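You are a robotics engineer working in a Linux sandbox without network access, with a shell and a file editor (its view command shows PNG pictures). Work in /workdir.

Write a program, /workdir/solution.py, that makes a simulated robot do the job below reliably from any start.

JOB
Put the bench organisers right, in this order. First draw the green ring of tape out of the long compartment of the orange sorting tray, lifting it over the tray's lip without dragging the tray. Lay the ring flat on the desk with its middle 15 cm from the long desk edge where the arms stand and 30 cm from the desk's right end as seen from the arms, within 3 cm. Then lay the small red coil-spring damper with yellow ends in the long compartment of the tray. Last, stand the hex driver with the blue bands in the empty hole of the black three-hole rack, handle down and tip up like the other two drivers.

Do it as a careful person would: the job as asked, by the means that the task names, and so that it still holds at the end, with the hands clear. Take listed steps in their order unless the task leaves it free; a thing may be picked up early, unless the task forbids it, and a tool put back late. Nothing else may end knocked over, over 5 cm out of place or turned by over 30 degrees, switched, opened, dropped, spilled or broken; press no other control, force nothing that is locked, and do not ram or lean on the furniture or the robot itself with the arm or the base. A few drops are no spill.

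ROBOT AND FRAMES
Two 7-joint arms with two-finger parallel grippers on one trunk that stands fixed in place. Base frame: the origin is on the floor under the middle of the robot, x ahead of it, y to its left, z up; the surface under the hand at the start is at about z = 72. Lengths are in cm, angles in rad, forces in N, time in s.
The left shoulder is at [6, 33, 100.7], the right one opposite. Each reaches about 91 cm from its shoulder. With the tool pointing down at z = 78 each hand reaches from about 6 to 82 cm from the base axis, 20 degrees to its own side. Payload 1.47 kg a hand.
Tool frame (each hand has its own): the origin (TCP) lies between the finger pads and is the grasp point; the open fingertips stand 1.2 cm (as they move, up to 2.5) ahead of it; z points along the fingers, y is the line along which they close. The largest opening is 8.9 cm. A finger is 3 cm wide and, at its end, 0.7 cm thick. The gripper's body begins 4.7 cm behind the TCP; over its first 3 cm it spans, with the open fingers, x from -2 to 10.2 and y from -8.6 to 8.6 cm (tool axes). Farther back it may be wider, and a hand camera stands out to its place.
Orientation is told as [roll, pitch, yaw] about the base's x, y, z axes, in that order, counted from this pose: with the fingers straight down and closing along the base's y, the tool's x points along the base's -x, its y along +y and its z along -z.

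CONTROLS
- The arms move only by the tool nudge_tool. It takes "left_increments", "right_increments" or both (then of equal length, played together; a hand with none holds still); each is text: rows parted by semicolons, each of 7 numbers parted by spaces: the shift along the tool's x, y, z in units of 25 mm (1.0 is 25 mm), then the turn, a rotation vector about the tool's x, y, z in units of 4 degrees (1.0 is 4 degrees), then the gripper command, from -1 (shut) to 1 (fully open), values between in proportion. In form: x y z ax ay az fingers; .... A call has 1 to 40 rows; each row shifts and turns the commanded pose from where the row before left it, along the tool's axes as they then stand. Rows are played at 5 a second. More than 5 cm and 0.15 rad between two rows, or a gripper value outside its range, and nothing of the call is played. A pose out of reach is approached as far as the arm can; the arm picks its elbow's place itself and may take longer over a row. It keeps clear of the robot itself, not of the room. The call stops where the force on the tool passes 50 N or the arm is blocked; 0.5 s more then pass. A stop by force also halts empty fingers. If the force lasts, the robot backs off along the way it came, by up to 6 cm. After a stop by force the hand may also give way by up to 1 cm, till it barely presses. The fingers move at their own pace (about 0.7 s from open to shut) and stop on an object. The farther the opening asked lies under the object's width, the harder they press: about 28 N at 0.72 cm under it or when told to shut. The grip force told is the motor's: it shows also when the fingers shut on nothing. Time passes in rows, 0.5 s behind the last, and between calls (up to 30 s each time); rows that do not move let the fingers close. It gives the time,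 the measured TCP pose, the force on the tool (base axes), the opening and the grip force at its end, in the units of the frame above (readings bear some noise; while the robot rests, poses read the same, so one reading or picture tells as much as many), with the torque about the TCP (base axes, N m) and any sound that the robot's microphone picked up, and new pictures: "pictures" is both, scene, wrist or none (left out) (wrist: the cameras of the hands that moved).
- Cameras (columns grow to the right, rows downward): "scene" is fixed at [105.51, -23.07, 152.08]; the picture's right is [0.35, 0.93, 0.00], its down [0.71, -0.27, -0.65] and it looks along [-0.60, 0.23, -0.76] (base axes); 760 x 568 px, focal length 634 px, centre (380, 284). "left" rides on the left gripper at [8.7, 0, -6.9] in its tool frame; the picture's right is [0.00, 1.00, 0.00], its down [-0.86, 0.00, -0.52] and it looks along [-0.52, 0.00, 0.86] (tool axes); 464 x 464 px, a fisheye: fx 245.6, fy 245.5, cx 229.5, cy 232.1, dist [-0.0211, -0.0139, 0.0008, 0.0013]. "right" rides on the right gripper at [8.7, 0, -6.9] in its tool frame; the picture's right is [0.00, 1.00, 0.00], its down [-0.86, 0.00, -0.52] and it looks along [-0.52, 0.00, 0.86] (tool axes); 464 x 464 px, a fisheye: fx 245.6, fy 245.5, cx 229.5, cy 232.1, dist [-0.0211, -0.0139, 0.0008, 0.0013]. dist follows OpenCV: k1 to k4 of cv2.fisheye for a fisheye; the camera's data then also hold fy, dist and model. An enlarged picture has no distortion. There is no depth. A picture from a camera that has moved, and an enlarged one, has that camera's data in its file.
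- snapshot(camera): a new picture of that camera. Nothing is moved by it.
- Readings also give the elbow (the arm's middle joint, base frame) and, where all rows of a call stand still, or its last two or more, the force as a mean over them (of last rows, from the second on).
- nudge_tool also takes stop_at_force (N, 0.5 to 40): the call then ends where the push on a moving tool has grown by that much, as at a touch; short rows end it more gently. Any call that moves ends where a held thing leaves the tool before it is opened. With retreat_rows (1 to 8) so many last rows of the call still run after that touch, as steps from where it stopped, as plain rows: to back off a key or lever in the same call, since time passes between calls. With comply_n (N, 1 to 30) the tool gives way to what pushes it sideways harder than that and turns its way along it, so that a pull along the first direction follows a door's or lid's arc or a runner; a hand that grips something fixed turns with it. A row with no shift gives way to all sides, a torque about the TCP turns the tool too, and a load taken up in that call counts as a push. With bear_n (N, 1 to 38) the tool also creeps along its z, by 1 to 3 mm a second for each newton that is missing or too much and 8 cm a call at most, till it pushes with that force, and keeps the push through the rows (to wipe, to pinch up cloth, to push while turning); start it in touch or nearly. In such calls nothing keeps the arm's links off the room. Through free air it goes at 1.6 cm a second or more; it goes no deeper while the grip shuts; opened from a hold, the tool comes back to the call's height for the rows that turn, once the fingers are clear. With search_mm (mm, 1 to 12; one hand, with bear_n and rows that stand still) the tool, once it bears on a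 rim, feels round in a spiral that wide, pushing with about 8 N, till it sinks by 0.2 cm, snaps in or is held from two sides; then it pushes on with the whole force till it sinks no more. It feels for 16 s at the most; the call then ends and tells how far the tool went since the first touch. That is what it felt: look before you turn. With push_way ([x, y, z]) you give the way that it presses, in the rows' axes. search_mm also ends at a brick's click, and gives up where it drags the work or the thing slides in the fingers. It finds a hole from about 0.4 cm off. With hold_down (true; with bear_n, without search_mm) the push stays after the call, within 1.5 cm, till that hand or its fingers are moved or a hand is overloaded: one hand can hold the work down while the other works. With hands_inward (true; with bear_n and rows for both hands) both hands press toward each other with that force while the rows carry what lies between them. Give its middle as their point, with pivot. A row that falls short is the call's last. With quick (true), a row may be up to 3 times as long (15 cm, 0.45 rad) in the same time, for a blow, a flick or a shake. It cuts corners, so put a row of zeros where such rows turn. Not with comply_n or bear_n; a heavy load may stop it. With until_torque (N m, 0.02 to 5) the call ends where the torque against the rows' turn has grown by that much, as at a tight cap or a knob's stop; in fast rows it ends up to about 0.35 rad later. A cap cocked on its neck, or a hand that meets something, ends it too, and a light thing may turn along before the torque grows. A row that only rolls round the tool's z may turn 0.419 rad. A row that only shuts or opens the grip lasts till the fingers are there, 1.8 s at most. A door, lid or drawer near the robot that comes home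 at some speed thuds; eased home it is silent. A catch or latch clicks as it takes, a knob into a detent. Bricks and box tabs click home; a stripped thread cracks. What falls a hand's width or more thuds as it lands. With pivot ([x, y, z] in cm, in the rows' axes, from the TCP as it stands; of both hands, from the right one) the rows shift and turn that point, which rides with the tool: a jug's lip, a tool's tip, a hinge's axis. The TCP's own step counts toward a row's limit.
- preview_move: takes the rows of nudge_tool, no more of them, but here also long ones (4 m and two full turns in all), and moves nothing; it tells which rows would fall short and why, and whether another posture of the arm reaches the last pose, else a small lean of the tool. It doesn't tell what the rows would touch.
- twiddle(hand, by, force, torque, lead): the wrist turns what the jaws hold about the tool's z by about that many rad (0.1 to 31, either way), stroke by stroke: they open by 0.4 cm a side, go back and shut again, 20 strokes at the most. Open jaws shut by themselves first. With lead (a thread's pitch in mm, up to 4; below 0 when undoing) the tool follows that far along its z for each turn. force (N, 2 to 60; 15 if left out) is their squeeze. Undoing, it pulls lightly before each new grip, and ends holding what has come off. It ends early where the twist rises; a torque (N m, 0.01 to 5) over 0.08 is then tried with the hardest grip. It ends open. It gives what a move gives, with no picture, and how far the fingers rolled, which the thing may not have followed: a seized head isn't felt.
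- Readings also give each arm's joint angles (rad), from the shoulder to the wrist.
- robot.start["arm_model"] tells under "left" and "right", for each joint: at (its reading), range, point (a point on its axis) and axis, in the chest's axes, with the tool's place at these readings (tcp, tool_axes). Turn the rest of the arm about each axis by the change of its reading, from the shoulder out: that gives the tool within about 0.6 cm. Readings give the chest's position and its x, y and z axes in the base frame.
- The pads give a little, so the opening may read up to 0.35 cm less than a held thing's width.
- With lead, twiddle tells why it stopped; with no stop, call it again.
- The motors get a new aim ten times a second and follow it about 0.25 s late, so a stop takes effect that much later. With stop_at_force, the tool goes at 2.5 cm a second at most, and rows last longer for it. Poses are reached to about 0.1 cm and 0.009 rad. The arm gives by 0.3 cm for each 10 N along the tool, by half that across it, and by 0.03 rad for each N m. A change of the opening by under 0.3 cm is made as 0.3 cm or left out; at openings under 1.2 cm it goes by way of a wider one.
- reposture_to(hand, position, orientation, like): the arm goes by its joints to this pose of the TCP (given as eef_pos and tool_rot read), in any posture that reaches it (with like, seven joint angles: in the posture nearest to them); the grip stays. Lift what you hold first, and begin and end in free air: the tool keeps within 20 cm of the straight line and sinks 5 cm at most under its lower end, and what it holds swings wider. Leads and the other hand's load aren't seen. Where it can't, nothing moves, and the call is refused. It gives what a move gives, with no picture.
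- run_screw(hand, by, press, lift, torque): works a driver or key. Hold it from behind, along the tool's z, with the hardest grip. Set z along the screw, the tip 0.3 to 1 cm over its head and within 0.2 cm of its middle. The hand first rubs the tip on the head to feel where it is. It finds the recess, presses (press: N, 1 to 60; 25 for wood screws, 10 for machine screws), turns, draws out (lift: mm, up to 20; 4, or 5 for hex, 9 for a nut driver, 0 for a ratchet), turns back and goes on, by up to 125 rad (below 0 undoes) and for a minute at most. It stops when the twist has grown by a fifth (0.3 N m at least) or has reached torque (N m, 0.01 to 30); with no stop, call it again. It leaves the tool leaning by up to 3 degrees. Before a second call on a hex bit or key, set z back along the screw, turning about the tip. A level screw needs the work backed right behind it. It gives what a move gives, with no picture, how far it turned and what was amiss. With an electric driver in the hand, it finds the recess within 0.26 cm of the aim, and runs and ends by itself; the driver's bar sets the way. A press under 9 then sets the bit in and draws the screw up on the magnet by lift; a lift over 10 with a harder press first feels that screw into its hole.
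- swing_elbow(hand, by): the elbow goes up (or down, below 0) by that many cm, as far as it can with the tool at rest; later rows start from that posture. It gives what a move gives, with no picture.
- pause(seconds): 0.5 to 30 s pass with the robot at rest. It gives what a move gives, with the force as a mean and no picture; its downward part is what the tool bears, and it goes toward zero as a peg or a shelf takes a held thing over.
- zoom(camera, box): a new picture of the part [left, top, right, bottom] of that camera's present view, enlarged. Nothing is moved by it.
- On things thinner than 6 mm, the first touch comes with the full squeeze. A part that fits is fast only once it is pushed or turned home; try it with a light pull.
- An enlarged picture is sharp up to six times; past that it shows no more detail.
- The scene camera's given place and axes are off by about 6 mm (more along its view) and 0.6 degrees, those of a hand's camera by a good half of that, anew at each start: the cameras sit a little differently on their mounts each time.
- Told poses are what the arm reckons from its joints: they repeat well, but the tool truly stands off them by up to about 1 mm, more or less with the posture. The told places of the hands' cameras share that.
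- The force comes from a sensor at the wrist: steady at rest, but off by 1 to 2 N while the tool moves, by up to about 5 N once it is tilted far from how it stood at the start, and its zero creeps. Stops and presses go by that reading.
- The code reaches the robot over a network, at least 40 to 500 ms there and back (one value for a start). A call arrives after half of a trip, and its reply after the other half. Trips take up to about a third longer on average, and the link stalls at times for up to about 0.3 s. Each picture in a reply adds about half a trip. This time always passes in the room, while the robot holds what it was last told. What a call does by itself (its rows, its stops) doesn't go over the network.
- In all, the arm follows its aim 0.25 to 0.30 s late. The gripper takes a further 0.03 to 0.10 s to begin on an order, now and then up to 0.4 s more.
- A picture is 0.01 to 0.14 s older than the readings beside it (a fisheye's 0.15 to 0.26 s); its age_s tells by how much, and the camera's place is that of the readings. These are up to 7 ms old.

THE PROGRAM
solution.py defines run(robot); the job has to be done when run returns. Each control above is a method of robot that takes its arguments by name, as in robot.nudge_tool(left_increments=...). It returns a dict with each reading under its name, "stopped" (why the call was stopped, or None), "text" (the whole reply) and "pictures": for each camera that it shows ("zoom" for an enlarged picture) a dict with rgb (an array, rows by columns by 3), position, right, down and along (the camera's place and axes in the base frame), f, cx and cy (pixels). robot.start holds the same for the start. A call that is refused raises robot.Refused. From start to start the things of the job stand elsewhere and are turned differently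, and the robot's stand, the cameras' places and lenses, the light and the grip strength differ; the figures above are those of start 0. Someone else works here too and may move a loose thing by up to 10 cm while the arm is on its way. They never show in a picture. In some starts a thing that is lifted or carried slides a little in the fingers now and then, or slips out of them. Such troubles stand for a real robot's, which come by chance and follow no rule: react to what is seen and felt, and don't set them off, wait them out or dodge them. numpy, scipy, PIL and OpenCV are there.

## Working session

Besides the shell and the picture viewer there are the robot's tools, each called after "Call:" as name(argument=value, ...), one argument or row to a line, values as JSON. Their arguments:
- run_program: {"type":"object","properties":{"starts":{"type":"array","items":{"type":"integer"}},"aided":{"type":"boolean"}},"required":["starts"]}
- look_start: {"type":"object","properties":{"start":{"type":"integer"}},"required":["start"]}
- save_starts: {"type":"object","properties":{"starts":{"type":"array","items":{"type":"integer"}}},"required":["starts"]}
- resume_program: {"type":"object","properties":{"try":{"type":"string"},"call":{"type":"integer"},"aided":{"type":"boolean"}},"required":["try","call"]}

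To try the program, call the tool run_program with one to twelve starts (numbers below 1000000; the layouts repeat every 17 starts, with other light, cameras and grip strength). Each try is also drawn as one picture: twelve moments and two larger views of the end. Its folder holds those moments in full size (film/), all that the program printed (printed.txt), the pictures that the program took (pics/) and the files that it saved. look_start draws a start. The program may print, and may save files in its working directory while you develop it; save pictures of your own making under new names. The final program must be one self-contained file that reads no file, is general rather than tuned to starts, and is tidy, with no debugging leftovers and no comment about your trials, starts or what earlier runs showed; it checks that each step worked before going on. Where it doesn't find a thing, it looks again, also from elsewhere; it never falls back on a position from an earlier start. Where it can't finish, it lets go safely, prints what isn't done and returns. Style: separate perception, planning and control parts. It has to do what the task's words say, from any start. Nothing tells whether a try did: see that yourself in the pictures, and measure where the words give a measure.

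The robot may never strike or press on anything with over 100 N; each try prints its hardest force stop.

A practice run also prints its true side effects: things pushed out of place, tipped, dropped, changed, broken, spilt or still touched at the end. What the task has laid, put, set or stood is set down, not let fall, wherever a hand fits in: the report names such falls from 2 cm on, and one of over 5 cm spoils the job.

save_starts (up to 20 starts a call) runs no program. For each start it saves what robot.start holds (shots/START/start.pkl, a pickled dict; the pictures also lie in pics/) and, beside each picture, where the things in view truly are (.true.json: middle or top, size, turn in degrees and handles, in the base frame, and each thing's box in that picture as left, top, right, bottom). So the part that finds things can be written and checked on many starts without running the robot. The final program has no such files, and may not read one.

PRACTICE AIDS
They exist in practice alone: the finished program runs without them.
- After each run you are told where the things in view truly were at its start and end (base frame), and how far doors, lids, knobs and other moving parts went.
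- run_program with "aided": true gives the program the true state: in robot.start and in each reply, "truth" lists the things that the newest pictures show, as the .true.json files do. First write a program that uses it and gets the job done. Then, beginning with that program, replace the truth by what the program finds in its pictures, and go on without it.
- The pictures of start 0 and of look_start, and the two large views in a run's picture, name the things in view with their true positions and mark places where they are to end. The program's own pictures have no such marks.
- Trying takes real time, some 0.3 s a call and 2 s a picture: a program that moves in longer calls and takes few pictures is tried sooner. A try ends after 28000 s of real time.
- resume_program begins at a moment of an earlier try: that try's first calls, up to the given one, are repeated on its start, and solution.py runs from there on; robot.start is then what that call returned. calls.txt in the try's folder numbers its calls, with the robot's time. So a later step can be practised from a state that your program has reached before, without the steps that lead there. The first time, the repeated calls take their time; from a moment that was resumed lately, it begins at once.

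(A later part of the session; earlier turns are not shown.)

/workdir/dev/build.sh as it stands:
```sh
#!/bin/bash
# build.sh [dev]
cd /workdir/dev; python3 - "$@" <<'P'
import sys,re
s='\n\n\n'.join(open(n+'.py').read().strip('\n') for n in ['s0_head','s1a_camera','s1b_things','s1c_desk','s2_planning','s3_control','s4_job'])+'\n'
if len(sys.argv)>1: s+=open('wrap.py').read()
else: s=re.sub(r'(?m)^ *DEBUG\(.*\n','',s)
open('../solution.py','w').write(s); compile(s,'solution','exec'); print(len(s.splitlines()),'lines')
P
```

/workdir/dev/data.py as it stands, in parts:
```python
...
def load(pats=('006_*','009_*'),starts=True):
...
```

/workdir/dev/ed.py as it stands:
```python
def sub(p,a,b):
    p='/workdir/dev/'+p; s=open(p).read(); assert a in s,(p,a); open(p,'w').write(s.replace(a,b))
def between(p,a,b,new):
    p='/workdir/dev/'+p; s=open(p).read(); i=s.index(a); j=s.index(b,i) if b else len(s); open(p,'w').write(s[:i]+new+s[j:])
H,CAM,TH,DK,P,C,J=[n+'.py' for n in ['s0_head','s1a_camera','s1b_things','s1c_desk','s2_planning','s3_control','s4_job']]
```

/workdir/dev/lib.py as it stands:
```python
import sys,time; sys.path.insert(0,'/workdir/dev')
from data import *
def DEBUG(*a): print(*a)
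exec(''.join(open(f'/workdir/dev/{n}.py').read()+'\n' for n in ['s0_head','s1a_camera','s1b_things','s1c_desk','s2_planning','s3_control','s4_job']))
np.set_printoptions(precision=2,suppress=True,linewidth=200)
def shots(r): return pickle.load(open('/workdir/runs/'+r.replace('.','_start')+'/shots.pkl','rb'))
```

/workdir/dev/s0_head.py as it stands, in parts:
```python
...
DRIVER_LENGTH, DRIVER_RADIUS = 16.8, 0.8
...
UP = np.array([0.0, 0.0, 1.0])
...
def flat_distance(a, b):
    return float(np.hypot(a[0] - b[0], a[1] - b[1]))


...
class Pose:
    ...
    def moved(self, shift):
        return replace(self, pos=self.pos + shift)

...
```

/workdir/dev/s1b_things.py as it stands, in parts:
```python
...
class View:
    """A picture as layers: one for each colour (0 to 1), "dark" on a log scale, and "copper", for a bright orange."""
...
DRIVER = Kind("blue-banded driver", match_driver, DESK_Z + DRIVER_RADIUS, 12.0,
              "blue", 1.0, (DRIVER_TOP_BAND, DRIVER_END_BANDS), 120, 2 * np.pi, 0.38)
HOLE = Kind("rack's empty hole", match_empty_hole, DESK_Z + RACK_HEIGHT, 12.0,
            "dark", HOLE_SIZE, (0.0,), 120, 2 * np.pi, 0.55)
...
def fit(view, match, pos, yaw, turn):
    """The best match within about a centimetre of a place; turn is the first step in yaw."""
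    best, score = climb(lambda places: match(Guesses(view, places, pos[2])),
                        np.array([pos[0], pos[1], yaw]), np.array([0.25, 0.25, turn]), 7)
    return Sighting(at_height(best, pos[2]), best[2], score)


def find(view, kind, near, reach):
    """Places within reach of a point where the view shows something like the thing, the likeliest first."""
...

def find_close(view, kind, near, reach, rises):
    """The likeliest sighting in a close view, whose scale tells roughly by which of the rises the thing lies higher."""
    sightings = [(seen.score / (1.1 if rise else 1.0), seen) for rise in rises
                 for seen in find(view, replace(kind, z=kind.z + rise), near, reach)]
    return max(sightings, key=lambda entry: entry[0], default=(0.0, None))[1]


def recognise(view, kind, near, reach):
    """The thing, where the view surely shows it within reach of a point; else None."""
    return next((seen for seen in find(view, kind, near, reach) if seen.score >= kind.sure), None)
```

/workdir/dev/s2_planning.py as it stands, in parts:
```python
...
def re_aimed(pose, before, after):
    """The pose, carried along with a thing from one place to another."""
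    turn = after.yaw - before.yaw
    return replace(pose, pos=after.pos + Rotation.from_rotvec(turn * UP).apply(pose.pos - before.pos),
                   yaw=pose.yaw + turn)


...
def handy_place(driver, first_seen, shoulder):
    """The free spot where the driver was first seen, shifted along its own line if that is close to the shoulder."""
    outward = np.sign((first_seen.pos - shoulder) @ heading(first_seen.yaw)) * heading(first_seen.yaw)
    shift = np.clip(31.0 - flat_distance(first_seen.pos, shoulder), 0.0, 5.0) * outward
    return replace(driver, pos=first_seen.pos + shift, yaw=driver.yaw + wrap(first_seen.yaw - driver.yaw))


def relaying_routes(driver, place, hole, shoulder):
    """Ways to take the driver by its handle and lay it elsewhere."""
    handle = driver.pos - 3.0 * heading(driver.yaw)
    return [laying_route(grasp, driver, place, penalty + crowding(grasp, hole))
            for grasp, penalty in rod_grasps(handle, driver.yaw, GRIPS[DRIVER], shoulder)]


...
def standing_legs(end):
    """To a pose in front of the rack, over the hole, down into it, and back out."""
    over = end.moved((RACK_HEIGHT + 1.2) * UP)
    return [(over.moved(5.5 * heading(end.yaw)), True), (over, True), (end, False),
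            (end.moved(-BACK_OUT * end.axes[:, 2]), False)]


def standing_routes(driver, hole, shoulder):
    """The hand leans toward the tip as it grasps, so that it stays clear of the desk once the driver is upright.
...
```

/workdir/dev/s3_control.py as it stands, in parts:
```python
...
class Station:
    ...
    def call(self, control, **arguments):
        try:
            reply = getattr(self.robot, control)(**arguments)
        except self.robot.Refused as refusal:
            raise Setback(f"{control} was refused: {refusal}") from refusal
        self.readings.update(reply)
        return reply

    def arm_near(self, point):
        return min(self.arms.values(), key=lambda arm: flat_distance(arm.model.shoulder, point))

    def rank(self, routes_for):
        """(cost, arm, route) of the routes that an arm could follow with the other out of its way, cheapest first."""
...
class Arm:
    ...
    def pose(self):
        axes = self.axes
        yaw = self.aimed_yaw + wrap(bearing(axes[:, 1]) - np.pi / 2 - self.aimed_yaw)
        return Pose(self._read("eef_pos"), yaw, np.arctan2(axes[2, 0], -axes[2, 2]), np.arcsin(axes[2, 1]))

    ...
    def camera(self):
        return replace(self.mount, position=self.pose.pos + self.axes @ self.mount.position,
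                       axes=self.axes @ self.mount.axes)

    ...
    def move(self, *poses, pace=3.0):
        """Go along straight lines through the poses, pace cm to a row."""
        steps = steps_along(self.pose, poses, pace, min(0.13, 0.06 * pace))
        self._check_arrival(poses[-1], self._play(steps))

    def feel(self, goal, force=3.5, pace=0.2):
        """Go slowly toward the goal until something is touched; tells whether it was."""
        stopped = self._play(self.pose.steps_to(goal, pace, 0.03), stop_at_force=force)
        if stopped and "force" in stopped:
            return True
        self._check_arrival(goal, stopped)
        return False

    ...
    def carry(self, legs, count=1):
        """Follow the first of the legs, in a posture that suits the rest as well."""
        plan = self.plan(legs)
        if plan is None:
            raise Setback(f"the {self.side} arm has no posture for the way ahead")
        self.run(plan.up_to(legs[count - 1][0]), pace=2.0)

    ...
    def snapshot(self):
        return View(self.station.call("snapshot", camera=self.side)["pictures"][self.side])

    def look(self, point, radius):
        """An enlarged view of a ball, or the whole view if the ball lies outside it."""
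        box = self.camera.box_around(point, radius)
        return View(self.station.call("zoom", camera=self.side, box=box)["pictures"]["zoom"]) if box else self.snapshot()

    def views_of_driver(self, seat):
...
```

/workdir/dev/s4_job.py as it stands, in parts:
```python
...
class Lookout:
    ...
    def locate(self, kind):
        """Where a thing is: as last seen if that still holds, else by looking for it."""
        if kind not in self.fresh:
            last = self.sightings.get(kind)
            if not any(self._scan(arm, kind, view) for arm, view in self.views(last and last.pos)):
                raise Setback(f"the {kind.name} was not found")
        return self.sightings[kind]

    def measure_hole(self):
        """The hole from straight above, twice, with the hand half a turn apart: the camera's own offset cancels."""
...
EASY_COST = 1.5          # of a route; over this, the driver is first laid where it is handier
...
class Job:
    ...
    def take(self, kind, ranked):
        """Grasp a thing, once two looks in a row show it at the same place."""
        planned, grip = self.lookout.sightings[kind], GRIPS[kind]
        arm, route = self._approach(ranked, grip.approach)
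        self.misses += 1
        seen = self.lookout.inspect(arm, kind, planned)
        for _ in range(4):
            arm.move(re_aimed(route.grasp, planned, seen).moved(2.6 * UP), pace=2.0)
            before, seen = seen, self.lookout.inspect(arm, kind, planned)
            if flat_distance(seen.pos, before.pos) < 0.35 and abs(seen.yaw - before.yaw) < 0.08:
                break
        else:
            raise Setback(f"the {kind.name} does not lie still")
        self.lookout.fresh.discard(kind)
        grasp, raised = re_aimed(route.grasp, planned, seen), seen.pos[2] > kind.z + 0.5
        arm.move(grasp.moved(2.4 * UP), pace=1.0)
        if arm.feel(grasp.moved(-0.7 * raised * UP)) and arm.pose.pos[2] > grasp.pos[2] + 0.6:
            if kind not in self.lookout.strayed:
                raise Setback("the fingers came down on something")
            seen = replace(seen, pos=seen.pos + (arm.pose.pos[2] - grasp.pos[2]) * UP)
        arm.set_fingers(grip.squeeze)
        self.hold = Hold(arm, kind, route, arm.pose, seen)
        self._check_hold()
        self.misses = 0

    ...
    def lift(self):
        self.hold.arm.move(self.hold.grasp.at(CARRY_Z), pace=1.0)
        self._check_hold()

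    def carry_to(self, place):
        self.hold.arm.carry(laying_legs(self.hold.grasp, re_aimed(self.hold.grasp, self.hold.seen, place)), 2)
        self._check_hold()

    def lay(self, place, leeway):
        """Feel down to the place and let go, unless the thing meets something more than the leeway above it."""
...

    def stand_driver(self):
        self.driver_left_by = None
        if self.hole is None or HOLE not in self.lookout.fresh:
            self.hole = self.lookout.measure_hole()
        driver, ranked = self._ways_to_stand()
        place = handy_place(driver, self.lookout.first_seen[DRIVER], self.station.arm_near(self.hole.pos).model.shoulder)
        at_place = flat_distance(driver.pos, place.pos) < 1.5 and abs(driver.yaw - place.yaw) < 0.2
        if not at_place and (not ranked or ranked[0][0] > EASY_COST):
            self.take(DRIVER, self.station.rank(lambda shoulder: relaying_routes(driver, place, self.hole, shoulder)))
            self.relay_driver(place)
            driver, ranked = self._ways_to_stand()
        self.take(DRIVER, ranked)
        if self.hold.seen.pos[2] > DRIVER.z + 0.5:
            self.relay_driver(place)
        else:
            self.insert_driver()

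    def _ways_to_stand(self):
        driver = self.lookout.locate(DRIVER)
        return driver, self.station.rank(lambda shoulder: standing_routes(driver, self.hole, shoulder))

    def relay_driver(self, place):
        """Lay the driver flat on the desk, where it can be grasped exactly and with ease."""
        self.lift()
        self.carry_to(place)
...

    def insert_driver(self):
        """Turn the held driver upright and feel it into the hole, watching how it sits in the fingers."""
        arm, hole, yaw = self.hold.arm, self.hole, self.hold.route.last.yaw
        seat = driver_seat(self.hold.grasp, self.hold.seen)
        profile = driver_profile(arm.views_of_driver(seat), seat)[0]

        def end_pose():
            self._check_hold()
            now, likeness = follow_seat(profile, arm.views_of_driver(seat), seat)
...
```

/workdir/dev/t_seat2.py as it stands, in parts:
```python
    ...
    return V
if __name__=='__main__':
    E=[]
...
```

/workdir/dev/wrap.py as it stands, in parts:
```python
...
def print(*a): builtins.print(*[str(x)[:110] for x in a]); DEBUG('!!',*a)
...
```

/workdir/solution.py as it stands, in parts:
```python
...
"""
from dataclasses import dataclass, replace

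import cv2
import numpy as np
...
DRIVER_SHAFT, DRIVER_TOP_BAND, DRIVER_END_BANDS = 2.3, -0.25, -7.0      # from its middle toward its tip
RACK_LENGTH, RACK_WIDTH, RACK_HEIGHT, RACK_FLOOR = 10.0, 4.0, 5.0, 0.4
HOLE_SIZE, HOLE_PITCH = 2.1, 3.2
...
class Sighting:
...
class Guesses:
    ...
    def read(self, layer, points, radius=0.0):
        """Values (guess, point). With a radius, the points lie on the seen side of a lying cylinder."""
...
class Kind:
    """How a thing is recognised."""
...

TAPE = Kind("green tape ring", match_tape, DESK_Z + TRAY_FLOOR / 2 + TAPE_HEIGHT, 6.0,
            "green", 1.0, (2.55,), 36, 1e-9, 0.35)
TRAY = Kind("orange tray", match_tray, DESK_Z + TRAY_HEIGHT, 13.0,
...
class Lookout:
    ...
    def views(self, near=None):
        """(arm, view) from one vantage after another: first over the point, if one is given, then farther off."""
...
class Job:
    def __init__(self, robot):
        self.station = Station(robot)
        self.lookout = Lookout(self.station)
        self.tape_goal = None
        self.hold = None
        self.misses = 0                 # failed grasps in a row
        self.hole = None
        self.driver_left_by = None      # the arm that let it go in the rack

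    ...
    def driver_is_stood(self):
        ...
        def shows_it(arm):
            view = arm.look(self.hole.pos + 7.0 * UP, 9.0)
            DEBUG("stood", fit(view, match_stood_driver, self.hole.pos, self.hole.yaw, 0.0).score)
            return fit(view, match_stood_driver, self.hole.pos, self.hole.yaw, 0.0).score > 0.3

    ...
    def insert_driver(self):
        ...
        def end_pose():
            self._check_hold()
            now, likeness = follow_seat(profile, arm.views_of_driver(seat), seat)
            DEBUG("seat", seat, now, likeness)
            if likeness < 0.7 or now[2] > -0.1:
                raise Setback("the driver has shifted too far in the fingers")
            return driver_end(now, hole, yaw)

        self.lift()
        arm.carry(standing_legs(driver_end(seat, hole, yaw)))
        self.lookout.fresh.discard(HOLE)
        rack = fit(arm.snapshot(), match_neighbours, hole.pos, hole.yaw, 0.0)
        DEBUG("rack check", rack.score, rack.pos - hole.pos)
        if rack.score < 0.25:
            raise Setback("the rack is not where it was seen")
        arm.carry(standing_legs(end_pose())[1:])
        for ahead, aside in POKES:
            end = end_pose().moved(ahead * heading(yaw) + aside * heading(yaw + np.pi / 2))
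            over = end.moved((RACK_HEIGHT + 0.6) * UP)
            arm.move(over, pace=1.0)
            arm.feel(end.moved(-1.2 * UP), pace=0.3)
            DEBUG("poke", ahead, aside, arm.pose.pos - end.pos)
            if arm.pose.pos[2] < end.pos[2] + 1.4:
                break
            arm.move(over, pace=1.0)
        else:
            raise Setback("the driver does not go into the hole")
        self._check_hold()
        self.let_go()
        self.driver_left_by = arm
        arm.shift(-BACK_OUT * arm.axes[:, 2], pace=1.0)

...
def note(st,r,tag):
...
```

```bash
cd /workdir/dev; python3 - <<'E'
from ed import *
between(TH,'def find_close','def recognise','''def find_close(view, kind, near, reach, rises):
    """The likeliest sighting in a close view, whose scale tells roughly by which of the rises the thing lies higher."""
    eye, heights = view.camera.position, kind.z + np.array(rises)
    clues = [seen for z in heights for seen in find(view, replace(kind, z=z), near, reach)[:1]]
    sightings = [fit(view, kind.match, eye + (clue.pos - eye) * (z - eye[2]) / (clue.pos[2] - eye[2]), clue.yaw, 0.02)
                 for z in heights for clue in clues]
    return max(sightings, key=lambda seen: seen.score / (1.1 if is_raised(seen, kind) else 1.0), default=None)


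def is_raised(seen, kind):
    return seen.pos[2] > kind.z + 0.5


''')
sub(J,'''        grasp, raised = re_aimed(route.grasp, planned, seen), seen.pos[2] > kind.z + 0.5
        arm.move(grasp.moved(2.4 * UP), pace=1.0)
        if arm.feel(grasp.moved(-0.7 * raised * UP)) and''','''        grasp = re_aimed(route.grasp, planned, seen)
        arm.move(grasp.moved(2.4 * UP), pace=1.0)
        if arm.feel(grasp.moved(-0.7 * is_raised(seen, kind) * UP)) and''')
between(J,'    def stand_driver','    def insert_driver','''    def stand_driver(self):
        """Stand it in the hole; a driver that lies awkwardly is only laid handier, for the next attempt."""
        self.driver_left_by = None
        if self.hole is None or HOLE not in self.lookout.fresh:
            self.hole = self.lookout.measure_hole()
        hole, driver = self.hole, self.lookout.locate(DRIVER)
        ranked = self.station.rank(lambda shoulder: standing_routes(driver, hole, shoulder))
        place = handy_place(driver, self.lookout.first_seen[DRIVER], self.station.arm_near(hole.pos).model.shoulder)
        at_place = flat_distance(driver.pos, place.pos) < 1.5 and abs(driver.yaw - place.yaw) < 0.2
        awkward = not at_place and (not ranked or ranked[0][0] > EASY_COST)
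        if awkward:
            ranked = self.station.rank(lambda shoulder: relaying_routes(driver, place, hole, shoulder))
        by_the_rack = flat_distance(driver.pos, hole.pos) < DRIVER_LENGTH
        if by_the_rack:
            self.lookout.fresh.discard(HOLE)
        self.take(DRIVER, ranked)
        if awkward or by_the_rack and not at_place or is_raised(self.hold.seen, DRIVER):
            self.lift()
            self.carry_to(place)
            self.lay(place, 2.0)
        else:
            self.insert_driver()

''')
E
python3 - <<'E'
import sys; sys.path.insert(0,'/workdir/dev')
from lib import *
S=shots('015.21')
for k in range(8,17):
    s=S[k]; t=time.time(); x=find_close(View(s['pic']),DRIVER,np.array([59.5,-27.5,72.8]),4.0,(0,1.4,2.4)); print(k,x.pos,round(x.score,2),round(time.time()-t,2))
E
```

```text
8 [ 59.15 -27.39  74.2 ] 0.91 0.44
9 [ 59.27 -27.48  74.2 ] 0.9 0.41
10 [ 59.27 -27.44  74.2 ] 0.9 0.4
11 [ 59.26 -27.49  74.2 ] 0.87 0.46
12 [ 60.74 -27.18  72.8 ] 0.75 0.48
13 [ 60.4  -27.29  72.8 ] 0.83 0.47
14 [ 60.77 -27.14  72.8 ] 0.75 0.43
15 [ 59.28 -27.43  74.2 ] 0.91 0.41
16 [ 59.27 -27.46  74.2 ] 0.86 0.42
```

```bash
cd /workdir/dev; python3 - <<'E'
from ed import *
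sub(TH,'(1.1 if is_raised','(1.05 if is_raised')
between(J,'        at_place = flat','            self.lift()','''        at_place = flat_distance(driver.pos, place.pos) < 1.5 and abs(driver.yaw - place.yaw) < 0.2
        by_the_rack = flat_distance(driver.pos, hole.pos) < DRIVER_LENGTH
        awkward = not at_place and (by_the_rack or not ranked or ranked[0][0] > EASY_COST)
        if awkward:
            ranked = self.station.rank(lambda shoulder: relaying_routes(driver, place, hole, shoulder))
        if by_the_rack:
            self.lookout.fresh.discard(HOLE)        # the grasp may shift the rack
        self.take(DRIVER, ranked)
        if awkward or is_raised(self.hold.seen, DRIVER):
''')
E
./build.sh; cd ..; awk 'length>120{print FILENAME": "FNR": "length}' solution.py; python3 -m pyflakes solution.py 2>&1 | head; python3 - <<'E'
import re,ast
s=open('/workdir/solution.py').read()
names=set(re.findall(r'\b[A-Za-z_][A-Za-z_0-9]*\b',s))
t=ast.parse(s); defs=set()
for n in ast.walk(t):
    if isinstance(n,(ast.FunctionDef,ast.ClassDef)): defs.add(n.name)
    if isinstance(n,ast.Name) and isinstance(n.ctx,ast.Store): defs.add(n.id)
    if isinstance(n,ast.Attribute) and isinstance(n.ctx,ast.Store): defs.add(n.attr)
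    if isinstance(n,ast.arg): defs.add(n.arg)
print([d for d in defs if len(re.findall(r'\b'+d+r'\b',s))<2])
E
```

```text
1451 lines
solution.py: 1065: 121
python3.13: No module named pyflakes
['RACK_LENGTH', 'RACK_WIDTH']
```

```bash
cd /workdir/dev; sed -i 's/\b_gap\b/least_gap/g' s2_planning.py s3_control.py; python3 - <<'E'
from ed import *
sub(H,'RACK_LENGTH, RACK_WIDTH, RACK_HEIGHT, RACK_FLOOR = 10.0, 4.0, 5.0, 0.4','RACK_HEIGHT, RACK_FLOOR = 5.0, 0.4')
sub(H,'from dataclasses import dataclass, replace\n','from dataclasses import dataclass, replace\nfrom itertools import islice\n')
sub(C,'''        return View(self.station.call("zoom", camera=self.side, box=box)["pictures"]["zoom"]) if box else self.snapshot()
''','''        if box is None:
            return self.snapshot()
        return View(self.station.call("zoom", camera=self.side, box=box)["pictures"]["zoom"])
''')
sub(TH,'TAPE = Kind(','ROUND = 1e-9            # the period of a thing that looks the same at any turn\nTAPE = Kind(')
sub(TH,'36, 1e-9, 0.35','36, ROUND, 0.35')
sub(J,'''        self.driver_left_by = None      # the arm that let it go in the rack''','''        self.arm_at_rack = None         # the arm that has brought the driver over the hole''')
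sub(J,'''        self.driver_left_by = arm
''','')
sub(J,'''        arm.carry(standing_legs(end_pose())[1:])
''','''        self.arm_at_rack = arm
        arm.carry(standing_legs(end_pose())[1:])
''')
sub(J,'driver_left_by','arm_at_rack')
sub(J,'''        return shows_it(self.arm_at_rack) or any(shows_it(arm) for arm, _ in self.lookout.views(self.hole.pos))''',
'''        from_above = islice(self.lookout.views(self.hole.pos), 3)
        return shows_it(self.arm_at_rack) or any(shows_it(arm) for arm, _ in from_above)''')
E
./build.sh; awk 'length>120{print FILENAME": "FNR": "length}' ../solution.py; tail -22 ../runs/014_start9/calls.txt | tr '\n' ';'; ./build.sh dev; cat >> ../solution.py <<'E'


def run(robot):
    try:
        st=dict(robot.start); st.setdefault('pictures',{})
        for h in ('left','right'): st['pictures'][h]=robot.snapshot(camera=h)['pictures'][h]
        robot.start.update(st)
        job=Job(robot); note(job.station,robot.start,'start')
        hole=Sighting(np.array([62.9,-28.8,77.]),-np.pi/2,1)
        for arm,v in islice(job.lookout.views(hole.pos),3):
            view=arm.look(hole.pos+7*UP,9.0)
            print(arm.side,arm.pose.pos,[round(fit(view,match_stood_driver,hole.pos+[0,d,0],hole.yaw,0.).score,2) for d in (0,-3.2,-6.4,3.2)])
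    finally: pickle.dump(SH,open('shots.pkl','wb'))
E
```

```text
1456 lines
90 149.7 s nudge_tool;91 149.8 s zoom;92 151.1 s nudge_tool;93 153.9 s nudge_tool;94 155.9 s reposture_to;95 158.0 s reposture_to;96 160.0 s reposture_to;97 162.4 s reposture_to;98 162.5 s snapshot;99 165.2 s reposture_to;100 168.0 s reposture_to;101 169.8 s reposture_to;102 171.6 s reposture_to;103 173.3 s reposture_to;104 175.2 s reposture_to;105 175.2 s snapshot;106 176.6 s reposture_to;107 176.8 s snapshot;108 178.2 s nudge_tool;109 180.5 s nudge_tool;110 183.0 s reposture_to;111 185.4 s reposture_to;1529 lines
```

Call:
resume_program(
  try="014_start9",
  call=110,
  aided=true,
)

```text
start 9: the program ran to its end; ended at 195 s after 14 calls; force stops 0; side effects: none; picture: runs/016_start9/film.png
truly, at the start (base frame, cm): insulating tape middle [38.7, 10.0, 73.3], turned -90.0 degrees; desk front top [32.0, 38.0, 72.0], turned -90.0 degrees; spare damper middle [30.1, 23.1, 72.7], turned -154.0 degrees; sorting tray top [38.7, 10.0, 72.4], turned -90.0 degrees; blue banded hex driver middle [30.4, -22.0, 72.8], turned -90.0 degrees; left rack hole top [63.0, -28.8, 72.4], turned -90.0 degrees; cell checker middle [53.0, 11.0, 73.2], turned -98.0 degrees; sponge middle [53.0, -1.0, 73.6]; bottle cap middle [62.5, -19.0, 82.7], turned -90.0 degrees; sorting tray middle [35.0, 10.0, 73.1], turned -90.0 degrees; ball bearing middle [33.0, 7.2, 72.6], turned -90.0 degrees; rod end middle [33.1, 13.5, 72.6], turned -100.0 degrees; rod end middle [32.5, 12.1, 72.6], turned -15.0 degrees; measuring cup middle [62.5, 2.5, 75.0], turned -90.0 degrees; ball bearing middle [31.0, 5.7, 72.6], turned -90.0 degrees; ball bearing middle [30.0, 8.0, 72.6], turned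 -90.0 degrees
truly, at the end (base frame, cm): insulating tape middle [33.2, -9.5, 72.9], turned -90.0 degrees; desk front top [32.0, 38.0, 72.0], turned -90.0 degrees; spare damper middle [38.7, 10.1, 73.1], turned -89.0 degrees; sorting tray top [38.7, 10.0, 72.4], turned -90.0 degrees; blue banded hex driver middle [62.8, -28.8, 80.8], turned 92.0 degrees; left rack hole top [62.9, -28.8, 72.4], turned -89.0 degrees; bottle cap middle [62.5, -19.0, 82.7], turned -90.0 degrees; shock oil bottle middle [62.5, -19.0, 77.6], turned -90.0 degrees; wheel nut middle [51.6, 34.3, 72.7], turned -90.0 degrees; wheel nut middle [51.6, 32.6, 72.7], turned -70.0 degrees; parts dish middle [52.5, 33.4, 72.8], turned -90.0 degrees; wheel nut middle [53.4, 34.3, 72.7], turned -50.0 degrees; wheel nut middle [53.4, 32.6, 72.7], turned -30.0 degrees; measuring cup middle [62.5, 2.5, 75.0], turned -90.0 degrees; sponge middle [53.0, -1.0, 73.6]; kitchen scale tare button middle [68.4, -15.5, 73.9], slid to -0.0 (shut 0.0, open 0.2)
truly, parts that move: charger start button slides from 0 (shut) to 2 (open) mm: -0 at the start, -0 to -0 on the way, -0 at the end; kitchen scale tare button slides from 0 (shut) to 2 (open) mm: -0 at the start, -0 to -0 on the way, -0 at the end; charger mode dial turns from -35 (shut) to 35 (open) degrees: 35 at the start, 35 to 35 on the way, 35 at the end
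right [ 62.9  -28.77 108.98] [0.97, 0.18, 0.37, 0.0]
right [ 54.94 -32.03 109.02] [1.0, 0.3, 0.4, 0.0]
right [ 58.05  -8.   108.96] [0.96, 0.2, 0.36, 0.25]
```

```bash
cd /workdir/dev; python3 - <<'E'
from ed import *
sub(J,'self.hole.yaw, 0.0).score > 0.3','self.hole.yaw, 0.0).score > 0.5')
E
./build.sh; rm -rf ../dev_bak2; cp -r ../dev ../dev_bak2
grep -n "DEBUG\|truth\|open(" ../solution.py
```

```text
1456 lines
```

Call:
run_program(
  starts=[34,44,45,46,47,48,49,50,35],
)

```text
start 34: the program ran to its end; ended at 189 s after 124 calls; force stops 0; side effects: none; picture: runs/017_start34/film.png
truly, at the start (base frame, cm): insulating tape middle [43.7, 5.0, 73.3], turned -90.0 degrees; desk front top [37.0, 33.0, 72.0], turned -90.0 degrees; spare damper middle [49.5, 36.5, 72.7], turned -115.0 degrees; sorting tray top [43.7, 5.0, 72.4], turned -90.0 degrees; blue banded hex driver middle [35.4, -27.0, 72.8], turned -90.0 degrees; left rack hole top [68.0, -33.8, 72.4], turned -90.0 degrees; charger mode dial middle [69.2, 16.4, 77.0], turned to 35.0 degrees (shut -35.0, open 35.0); wheel nut middle [56.6, 27.6, 72.7], turned -70.0 degrees; bottle cap middle [67.5, -24.0, 82.7], turned -90.0 degrees; wheel nut middle [58.4, 27.6, 72.7], turned -30.0 degrees; parts dish middle [57.5, 28.4, 72.8], turned -90.0 degrees; balance board middle [63.5, 22.5, 72.8], turned -90.0 degrees; wheel nut middle [56.6, 29.3, 72.7], turned -90.0 degrees; charger start button middle [69.2, 13.1, 76.2], slid to -0.0 (shut 0.0, open 0.2); wheel nut middle [58.4, 29.3, 72.7], turned -50.0 degrees; cleaning toothbrush middle [53.5, -25.0, 72.8], turned -87.0 degrees
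truly, at the end (base frame, cm): insulating tape middle [38.7, -12.3, 72.9], turned -90.0 degrees; desk front top [37.0, 33.0, 72.0], turned -90.0 degrees; spare damper middle [43.6, 5.3, 73.1], turned -90.0 degrees; sorting tray top [43.7, 5.0, 72.4], turned -90.0 degrees; blue banded hex driver middle [68.0, -33.8, 80.8], turned 89.0 degrees; left rack hole top [68.0, -33.8, 72.4], turned -90.0 degrees; large sealing ring middle [58.6, 61.3, 72.9], turned -90.0 degrees; small sealing ring middle [60.9, 61.5, 73.0], turned -89.0 degrees; motor mount middle [60.0, 68.1, 73.2], turned -110.0 degrees; socket spanner middle [62.1, 64.7, 73.2], turned -125.0 degrees
truly, parts that move: charger mode dial turns from -35 (shut) to 35 (open) degrees: 35 at the start, 35 to 35 on the way, 35 at the end; charger start button slides from 0 (shut) to 2 (open) mm: -0 at the start, -0 to -0 on the way, -0 at the end; kitchen scale tare button slides from 0 (shut) to 2 (open) mm: -0 at the start, -0 to -0 on the way, -0 at the end
Setback: the rack's empty hole is not where it was seen
Setback: the blue-banded driver is not where it was seen
All three steps are done.

start 44: the program ran to its end; ended at 199 s after 140 calls; force stops 0; side effects: none; picture: runs/017_start44/film.png
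truly, at the start (base frame, cm): insulating tape middle [38.7, 0.0, 73.3], turned -90.0 degrees; desk front top [32.0, 28.0, 72.0], turned -90.0 degrees; spare damper middle [23.6, 32.3, 72.7], turned -74.0 degrees; sorting tray top [38.7, 0.0, 72.4], turned -90.0 degrees; blue banded hex driver middle [30.4, -32.0, 72.8], turned -90.0 degrees; left rack hole top [63.0, -38.8, 72.4], turned -90.0 degrees; cell checker middle [53.0, 1.0, 73.2], turned -98.0 degrees; charger start button middle [64.2, 8.1, 76.2], slid to -0.0 (shut 0.0, open 0.2); bottle cap middle [62.5, -29.0, 82.7], turned -90.0 degrees; sponge middle [53.0, -11.0, 73.6]; charger mode dial middle [64.2, 11.4, 77.0], turned to 35.0 degrees (shut -35.0, open 35.0); measuring cup middle [62.5, -7.5, 75.0], turned -90.0 degrees; sorting tray middle [35.0, 0.0, 73.1], turned -90.0 degrees; rod end middle [33.1, 3.5, 72.6], turned -100.0 degrees; ball bearing middle [33.0, -2.8, 72.6], turned -90.0 degrees; cleaning toothbrush middle [48.5, -30.0, 72.8], turned -87.0 degrees
truly, at the end (base frame, cm): insulating tape middle [33.3, -19.4, 72.9], turned -90.0 degrees; desk front top [32.0, 28.0, 72.0], turned -90.0 degrees; spare damper middle [38.7, 0.4, 73.1], turned -91.0 degrees; sorting tray top [38.7, 0.0, 72.4], turned -90.0 degrees; blue banded hex driver middle [62.9, -38.8, 80.8], turned 88.0 degrees; left rack hole top [63.0, -38.8, 72.4], turned -90.0 degrees; large sealing ring middle [53.6, 56.3, 72.9], turned -90.0 degrees; motor mount middle [55.0, 63.1, 73.2], turned -110.0 degrees; socket spanner middle [57.1, 59.7, 73.2], turned -125.0 degrees; foam tape pad middle [55.5, 67.9, 73.2], turned -118.0 degrees; silver banded hex driver middle [63.0, -45.2, 80.8], turned -90.0 degrees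; red banded hex driver middle [63.0, -42.0, 80.8], turned -90.0 degrees; spares bag film middle [61.0, 66.2, 73.8], its own corners [[50.2, 83.5, 73.0], [50.2, 48.9, 72.5], [71.9, 48.9, 72.5], [71.9, 83.5, 73.0]], 93% lying open; bag zip strip middle [61.1, 48.5, 72.5], turned -90.0 degrees; gear cover middle [55.8, 74.5, 73.3], turned -110.0 degrees; foam strip middle [59.1, 71.0, 73.3], turned -82.0 degrees
truly, parts that move: charger start button slides from 0 (shut) to 2 (open) mm: -0 at the start, -0 to -0 on the way, -0 at the end; charger mode dial turns from -35 (shut) to 35 (open) degrees: 35 at the start, 35 to 35 on the way, 35 at the end; kitchen scale tare button slides from 0 (shut) to 2 (open) mm: -0 at the start, -0 to -0 on the way, -0 at the end
Setback: the blue-banded driver is not where it was seen
All three steps are done.

start 45: the program ran to its end; ended at 195 s after 110 calls; force stops 0; side effects: none; picture: runs/017_start45/film.png
truly, at the start (base frame, cm): insulating tape middle [43.7, 15.0, 73.3], turned -90.0 degrees; desk front top [37.0, 43.0, 72.0], turned -90.0 degrees; spare damper middle [32.9, 43.8, 72.7], turned -44.0 degrees; sorting tray top [43.7, 15.0, 72.4], turned -90.0 degrees; blue banded hex driver middle [35.4, -17.0, 72.8], turned -90.0 degrees; left rack hole top [68.0, -23.8, 72.4], turned -90.0 degrees; rod end middle [38.1, 18.5, 72.6], turned -100.0 degrees; rod end middle [37.5, 17.1, 72.6], turned -15.0 degrees; sorting tray middle [40.0, 15.0, 73.1], turned -90.0 degrees; rod end middle [35.2, 19.0, 72.6], turned -70.0 degrees; wheel nut middle [56.6, 37.6, 72.7], turned -70.0 degrees; cell checker middle [58.0, 16.0, 73.2], turned -98.0 degrees; wheel nut middle [56.6, 39.3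, 72.7], turned -90.0 degrees; wheel nut middle [58.4, 37.6, 72.7], turned -30.0 degrees; parts dish middle [57.5, 38.4, 72.8], turned -90.0 degrees; ball bearing middle [38.0, 12.2, 72.6], turned -90.0 degrees
truly, at the end (base frame, cm): insulating tape middle [38.0, -4.5, 72.9], turned -90.0 degrees; desk front top [37.0, 43.0, 72.0], turned -90.0 degrees; spare damper middle [43.5, 14.5, 73.1], turned -90.0 degrees; sorting tray top [43.7, 15.0, 72.4], turned -90.0 degrees; blue banded hex driver middle [68.0, -23.7, 80.8], turned 74.0 degrees; left rack hole top [68.0, -23.8, 72.4], turned -90.0 degrees; wheel nut middle [56.6, 39.3, 72.7], turned -90.0 degrees; wheel nut middle [56.6, 37.6, 72.7], turned -70.0 degrees; parts dish middle [57.5, 38.4, 72.8], turned -90.0 degrees; wheel nut middle [58.4, 39.3, 72.7], turned -50.0 degrees; large sealing ring middle [58.6, 71.3, 72.9], turned -90.0 degrees; wheel nut middle [58.4, 37.6, 72.7], turned -30.0 degrees
truly, parts that move: charger start button slides from 0 (shut) to 2 (open) mm: -0 at the start, -0 to -0 on the way, -0 at the end; kitchen scale tare button slides from 0 (shut) to 2 (open) mm: -0 at the start, -0 to -0 on the way, -0 at the end
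All three steps are done.

start 46: the program ran to its end; ended at 199 s after 111 calls; force stops 0; side effects: none; picture: runs/017_start46/film.png
truly, at the start (base frame, cm): insulating tape middle [38.7, 15.0, 73.3], turned -90.0 degrees; desk front top [32.0, 43.0, 72.0], turned -90.0 degrees; spare damper middle [23.7, 41.2, 72.7], turned -141.0 degrees; sorting tray top [38.7, 15.0, 72.4], turned -90.0 degrees; blue banded hex driver middle [30.4, -17.0, 72.8], turned -90.0 degrees; left rack hole top [63.0, -23.8, 72.4], turned -90.0 degrees; bottle cap middle [62.5, -14.0, 82.7], turned -90.0 degrees; cleaning toothbrush middle [48.5, -15.0, 72.8], turned -87.0 degrees; sorting tray middle [35.0, 15.0, 73.1], turned -90.0 degrees; rod end middle [33.1, 18.5, 72.6], turned -100.0 degrees; dusting brush middle [53.0, -15.0, 72.8], turned -82.0 degrees; rod end middle [32.5, 17.1, 72.6], turned -15.0 degrees; cell checker middle [53.0, 16.0, 73.2], turned -98.0 degrees; ball bearing middle [33.0, 12.2, 72.6], turned -90.0 degrees; rod end middle [30.2, 19.0, 72.6], turned -70.0 degrees; shock oil bottle middle [62.5, -14.0, 77.6], turned -90.0 degrees
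truly, at the end (base frame, cm): insulating tape middle [32.6, -5.0, 72.9], turned -90.0 degrees; desk front top [32.0, 43.0, 72.0], turned -90.0 degrees; spare damper middle [38.5, 14.7, 73.1], turned -90.0 degrees; sorting tray top [38.7, 15.0, 72.4], turned -90.0 degrees; blue banded hex driver middle [63.2, -23.9, 80.8], turned 75.0 degrees; left rack hole top [63.0, -23.8, 72.4], turned -90.0 degrees; wheel nut middle [51.6, 39.3, 72.7], turned -90.0 degrees; wheel nut middle [51.6, 37.6, 72.7], turned -70.0 degrees; wheel nut middle [53.4, 39.3, 72.7], turned -50.0 degrees; parts dish middle [52.5, 38.4, 72.8], turned -90.0 degrees; large sealing ring middle [53.6, 71.3, 72.9], turned -90.0 degrees; wheel nut middle [53.4, 37.6, 72.7], turned -30.0 degrees; bag zip strip middle [61.1, 63.5, 72.5], turned -90.0 degrees; socket spanner middle [57.1, 74.7, 73.2], turned -125.0 degrees; motor mount middle [55.0, 78.1, 73.2], turned -110.0 degrees
truly, parts that move: kitchen scale tare button slides from 0 (shut) to 2 (open) mm: -0 at the start, -0 to -0 on the way, -0 at the end; charger mode dial turns from -35 (shut) to 35 (open) degrees: 35 at the start, 35 to 35 on the way, 35 at the end
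Passing over a vantage: the right arm has no free way
All three steps are done.

start 47: the program ran to its end; ended at 278 s after 183 calls; force stops 0; side effects: none; picture: runs/017_start47/film.png
truly, at the start (base frame, cm): insulating tape middle [38.7, 5.0, 73.3], turned -90.0 degrees; desk front top [32.0, 33.0, 72.0], turned -90.0 degrees; spare damper middle [23.5, 21.6, 72.7], turned 67.0 degrees; sorting tray top [38.7, 5.0, 72.4], turned -90.0 degrees; blue banded hex driver middle [30.4, -27.0, 72.8], turned -90.0 degrees; left rack hole top [63.0, -33.8, 72.4], turned -90.0 degrees; cell checker middle [53.0, 6.0, 73.2], turned -98.0 degrees; sorting tray middle [35.0, 5.0, 73.1], turned -90.0 degrees; rod end middle [33.1, 8.5, 72.6], turned -100.0 degrees; sponge middle [53.0, -6.0, 73.6]; bottle cap middle [62.5, -24.0, 82.7], turned -90.0 degrees; rod end middle [32.5, 7.1, 72.6], turned -15.0 degrees; ball bearing middle [33.0, 2.2, 72.6], turned -90.0 degrees; charger start button middle [64.2, 13.1, 76.2], slid to -0.0 (shut 0.0, open 0.2); charger mode dial middle [64.2, 16.4, 77.0], turned to 35.0 degrees (shut -35.0, open 35.0); rod end middle [30.2, 9.0, 72.6], turned -70.0 degrees
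truly, at the end (base frame, cm): insulating tape middle [32.6, -14.7, 72.9], turned -90.0 degrees; desk front top [32.0, 33.0, 72.0], turned -90.0 degrees; spare damper middle [38.4, 5.1, 73.1], turned 90.0 degrees; sorting tray top [38.7, 5.0, 72.4], turned -90.0 degrees; blue banded hex driver middle [63.0, -33.8, 80.8], turned 74.0 degrees; left rack hole top [63.0, -33.8, 72.4], turned -90.0 degrees; large sealing ring middle [53.6, 61.3, 72.9], turned -90.0 degrees; motor mount middle [55.0, 68.1, 73.2], turned -110.0 degrees; socket spanner middle [57.1, 64.7, 73.2], turned -125.0 degrees; foam tape pad middle [55.5, 72.9, 73.2], turned -118.0 degrees; bag zip strip middle [61.1, 53.5, 72.5], turned -90.0 degrees; silver banded hex driver middle [63.0, -40.2, 80.8], turned -90.0 degrees; pinion gear middle [61.5, 65.0, 73.2], turned -90.0 degrees; red banded hex driver middle [63.0, -37.0, 80.8], turned -90.0 degrees; spares bag film middle [61.0, 71.2, 73.8], its own corners [[50.2, 88.5, 73.0], [50.2, 53.9, 72.5], [71.9, 53.9, 72.5], [71.9, 88.5, 73.0]], 93% lying open
truly, parts that move: charger start button slides from 0 (shut) to 2 (open) mm: -0 at the start, -0 to -0 on the way, -0 at the end; charger mode dial turns from -35 (shut) to 35 (open) degrees: 35 at the start, 35 to 35 on the way, 35 at the end; kitchen scale tare button slides from 0 (shut) to 2 (open) mm: -0 at the start, -0 to -0 on the way, -0 at the end
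Setback: the blue-banded driver is not where it was seen
All three steps are done.

start 48: the program ran to its end; ended at 204 s after 117 calls; force stops 0; side effects: none; picture: runs/017_start48/film.png
truly, at the start (base frame, cm): insulating tape middle [69.8, 15.1, 73.3], turned -135.0 degrees; desk front top [84.8, 39.6, 72.0], turned -135.0 degrees; spare damper middle [74.4, 43.2, 72.7], turned -59.0 degrees; sorting tray top [69.8, 15.1, 72.4], turned -135.0 degrees; blue banded hex driver middle [41.3, -1.7, 72.8], turned -135.0 degrees; left rack hole top [59.5, -29.5, 72.4], turned -135.0 degrees; bottle cap middle [66.1, -22.3, 82.7], turned -135.0 degrees; shock oil bottle middle [66.1, -22.3, 77.6], turned -135.0 degrees; red banded hex driver middle [57.3, -31.8, 80.8], turned -135.0 degrees; silver banded hex driver middle [55.0, -34.1, 80.8], turned -135.0 degrees; driver rack middle [57.3, -31.8, 74.5], turned -135.0 degrees; dusting brush middle [58.7, -16.3, 72.8], turned -127.0 degrees; kitchen scale tare button middle [72.8, -24.0, 73.9], slid to -0.0 (shut 0.0, open 0.2); cleaning toothbrush middle [55.5, -13.1, 72.8], turned -132.0 degrees; ball bearing middle [61.3, 17.5, 72.6], turned -135.0 degrees; kitchen scale middle [82.7, -26.1, 72.9], turned -135.0 degrees
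truly, at the end (base frame, cm): insulating tape middle [50.9, 5.0, 72.9], turned -135.0 degrees; desk front top [84.8, 39.6, 72.0], turned -135.0 degrees; spare damper middle [69.9, 15.1, 73.1], turned -134.0 degrees; sorting tray top [69.8, 15.1, 72.4], turned -135.0 degrees; blue banded hex driver middle [59.8, -29.6, 80.8], turned 41.0 degrees; left rack hole top [59.6, -29.6, 72.4], turned -135.0 degrees; silver banded hex driver middle [55.0, -34.1, 80.8], turned -135.0 degrees; red banded hex driver middle [57.3, -31.8, 80.8], turned -135.0 degrees
truly, parts that move: kitchen scale tare button slides from 0 (shut) to 2 (open) mm: -0 at the start, -0 to -0 on the way, -0 at the end
Setback: the blue-banded driver is not where it was seen
All three steps are done.

start 49: the program ran to its end; ended at 171 s after 105 calls; force stops 0; side effects: none; picture: runs/017_start49/film.png
truly, at the start (base frame, cm): insulating tape middle [38.7, 15.0, 73.3], turned -90.0 degrees; desk front top [32.0, 43.0, 72.0], turned -90.0 degrees; spare damper middle [38.7, 29.7, 72.7], turned 169.0 degrees; sorting tray top [38.7, 15.0, 72.4], turned -90.0 degrees; blue banded hex driver middle [30.4, -17.0, 72.8], turned -90.0 degrees; left rack hole top [63.0, -23.8, 72.4], turned -90.0 degrees; bottle cap middle [62.5, -14.0, 82.7], turned -90.0 degrees; sorting tray middle [35.0, 15.0, 73.1], turned -90.0 degrees; rod end middle [33.1, 18.5, 72.6], turned -100.0 degrees; cleaning toothbrush middle [48.5, -15.0, 72.8], turned -87.0 degrees; rod end middle [32.5, 17.1, 72.6], turned -15.0 degrees; cell checker middle [53.0, 16.0, 73.2], turned -98.0 degrees; ball bearing middle [33.0, 12.2, 72.6], turned -90.0 degrees; dusting brush middle [53.0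, -15.0, 72.8], turned -82.0 degrees; rod end middle [30.2, 19.0, 72.6], turned -70.0 degrees; ball bearing middle [30.0, 13.0, 72.6], turned -90.0 degrees
truly, at the end (base frame, cm): insulating tape middle [33.3, -4.1, 72.9], turned -90.0 degrees; desk front top [32.0, 43.0, 72.0], turned -90.0 degrees; spare damper middle [38.8, 15.1, 73.1], turned 90.0 degrees; sorting tray top [38.7, 15.0, 72.4], turned -90.0 degrees; blue banded hex driver middle [62.9, -23.7, 80.8], turned 74.0 degrees; left rack hole top [63.0, -23.8, 72.4], turned -90.0 degrees; wheel nut middle [51.6, 39.3, 72.7], turned -90.0 degrees; wheel nut middle [51.6, 37.6, 72.7], turned -70.0 degrees; wheel nut middle [53.4, 39.3, 72.7], turned -50.0 degrees; parts dish middle [52.5, 38.4, 72.8], turned -90.0 degrees; large sealing ring middle [53.6, 71.3, 72.9], turned -90.0 degrees; wheel nut middle [53.4, 37.6, 72.7], turned -30.0 degrees; bag zip strip middle [61.1, 63.5, 72.5], turned -90.0 degrees; socket spanner middle [57.1, 74.7, 73.2], turned -125.0 degrees; motor mount middle [55.0, 78.1, 73.2], turned -110.0 degrees
truly, parts that move: charger mode dial turns from -35 (shut) to 35 (open) degrees: 35 at the start, 35 to 35 on the way, 35 at the end; kitchen scale tare button slides from 0 (shut) to 2 (open) mm: -0 at the start, -0 to -0 on the way, -0 at the end; charger start button slides from 0 (shut) to 2 (open) mm: -0 at the start, -0 to -0 on the way, -0 at the end
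All three steps are done.

start 50: the program ran to its end; ended at 194 s after 117 calls; force stops 0; side effects: none; picture: runs/017_start50/film.png
truly, at the start (base frame, cm): insulating tape middle [38.7, 10.0, 73.3], turned -90.0 degrees; desk front top [32.0, 38.0, 72.0], turned -90.0 degrees; spare damper middle [37.6, 52.3, 72.7], turned -162.0 degrees; sorting tray top [38.7, 10.0, 72.4], turned -90.0 degrees; blue banded hex driver middle [30.4, -22.0, 72.8], turned -90.0 degrees; left rack hole top [63.0, -28.8, 72.4], turned -90.0 degrees; bottle cap middle [62.5, -19.0, 82.7], turned -90.0 degrees; cleaning toothbrush middle [48.5, -20.0, 72.8], turned -87.0 degrees; charger mode dial middle [64.2, 21.4, 77.0], turned to 35.0 degrees (shut -35.0, open 35.0); dusting brush middle [53.0, -20.0, 72.8], turned -82.0 degrees; parts dish middle [52.5, 33.4, 72.8], turned -90.0 degrees; charger start button middle [64.2, 18.1, 76.2], slid to -0.0 (shut 0.0, open 0.2); balance board middle [58.5, 27.5, 72.8], turned -90.0 degrees; shock oil bottle middle [62.5, -19.0, 77.6], turned -90.0 degrees; cell checker middle [53.0, 11.0, 73.2], turned -98.0 degrees; sponge middle [53.0, -1.0, 73.6]
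truly, at the end (base frame, cm): insulating tape middle [32.3, -9.5, 72.9], turned -90.0 degrees; desk front top [32.0, 38.0, 72.0], turned -90.0 degrees; spare damper middle [39.1, 10.3, 73.1], turned -89.0 degrees; sorting tray top [38.7, 10.0, 72.4], turned -90.0 degrees; blue banded hex driver middle [62.8, -28.8, 80.8], turned 76.0 degrees; left rack hole top [63.0, -28.8, 72.4], turned -90.0 degrees; large sealing ring middle [53.6, 66.3, 72.9], turned -90.0 degrees; small sealing ring middle [55.9, 66.5, 73.0], turned -89.0 degrees; socket spanner middle [57.1, 69.7, 73.2], turned -125.0 degrees; motor mount middle [55.0, 73.1, 73.2], turned -110.0 degrees; bag zip strip middle [61.1, 58.5, 72.5], turned -90.0 degrees; parts dish middle [52.5, 33.4, 72.8], turned -90.0 degrees; foam tape pad middle [55.5, 77.9, 73.2], turned -118.0 degrees
truly, parts that move: charger mode dial turns from -35 (shut) to 35 (open) degrees: 35 at the start, 35 to 35 on the way, 35 at the end; charger start button slides from 0 (shut) to 2 (open) mm: -0 at the start, -0 to -0 on the way, -0 at the end; kitchen scale tare button slides from 0 (shut) to 2 (open) mm: -0 at the start, -0 to -0 on the way, -0 at the end
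All three steps are done.

start 35: the program ran to its end; ended at 204 s after 111 calls; force stops 0; side effects: none; picture: runs/017_start35/film.png
truly, at the start (base frame, cm): insulating tape middle [43.7, 10.0, 73.3], turned -90.0 degrees; desk front top [37.0, 38.0, 72.0], turned -90.0 degrees; spare damper middle [25.4, 7.7, 72.7], turned -61.0 degrees; sorting tray top [43.7, 10.0, 72.4], turned -90.0 degrees; blue banded hex driver middle [35.4, -22.0, 72.8], turned -90.0 degrees; left rack hole top [68.0, -28.8, 72.4], turned -90.0 degrees; cleaning toothbrush middle [53.5, -20.0, 72.8], turned -87.0 degrees; sorting tray middle [40.0, 10.0, 73.1], turned -90.0 degrees; ball bearing middle [38.0, 7.2, 72.6], turned -90.0 degrees; ball bearing middle [36.0, 5.7, 72.6], turned -90.0 degrees; dusting brush middle [58.0, -20.0, 72.8], turned -82.0 degrees; rod end middle [37.5, 12.1, 72.6], turned -15.0 degrees; sponge middle [58.0, -1.0, 73.6]; ball bearing middle [35.0, 8.0, 72.6], turned -90.0 degrees; rod end middle [38.1, 13.5, 72.6], turned -100.0 degrees; cell checker middle [58.0, 11.0, 73.2], turned -98.0 degrees
truly, at the end (base frame, cm): insulating tape middle [38.2, -10.1, 72.9], turned -90.0 degrees; desk front top [37.0, 38.0, 72.0], turned -90.0 degrees; spare damper middle [43.5, 9.5, 73.1], turned -90.0 degrees; sorting tray top [43.7, 10.0, 72.4], turned -90.0 degrees; blue banded hex driver middle [67.9, -28.9, 80.8], turned 74.0 degrees; left rack hole top [68.0, -28.8, 72.4], turned -90.0 degrees; large sealing ring middle [58.6, 66.3, 72.9], turned -90.0 degrees; wheel nut middle [56.6, 34.3, 72.7], turned -90.0 degrees
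truly, parts that move: kitchen scale tare button slides from 0 (shut) to 2 (open) mm: -0 at the start, -0 to -0 on the way, -0 at the end; charger start button slides from 0 (shut) to 2 (open) mm: -0 at the start, -0 to -0 on the way, -0 at the end
All three steps are done.
```

```bash
cd /workdir
ls runs/017_start34/pics | head -12; cat > dev/t_desk4.py <<'E'
from lib import *
import glob,json
from PIL import Image
def pics(r):
    out=[]
    for f in sorted(glob.glob('/workdir/runs/'+r.replace('.','_start')+'/pics/*.png')):
        d=json.load(open(f[:-4]+'.json')); d['rgb']=np.array(Image.open(f).convert('RGB')); out.append((f.split('/')[-1],d))
    return out
if __name__=='__main__':
    P=pics(sys.argv[1]); print([n for n,_ in P][:14]); print({k:v for k,v in P[3][1].items() if k!='rgb'})
E
cd dev; python3 t_desk4.py 017.34
```

```text
000_left.json
000_left.png
000_right.json
000_right.png
000_scene.json
000_scene.png
003_left.json
003_left.png
004_zoom.json
004_zoom.png
005_zoom.json
005_zoom.png
['000_left.png', '000_right.png', '000_scene.png', '003_left.png', '004_zoom.png', '005_zoom.png', '007_zoom.png', '010_right.png', '011_zoom.png', '018_left.png', '020_left.png', '033_left.png', '037_left.png', '041_left.png']
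{'position': [26.28, 20.05, 115.97], 'right': [-0.0025, 1.0, -0.001], 'down': [0.8559, 0.0027, 0.5172], 'along': [0.5172, 0.0005, -0.8559], 'f': 245.6, 'cx': 229.5, 'cy': 232.1, 'fy': 245.5, 'dist': [-0.0211, -0.0139, 0.0008, 0.0013], 'model': 'fisheye', 'age_s': 0.182}
```

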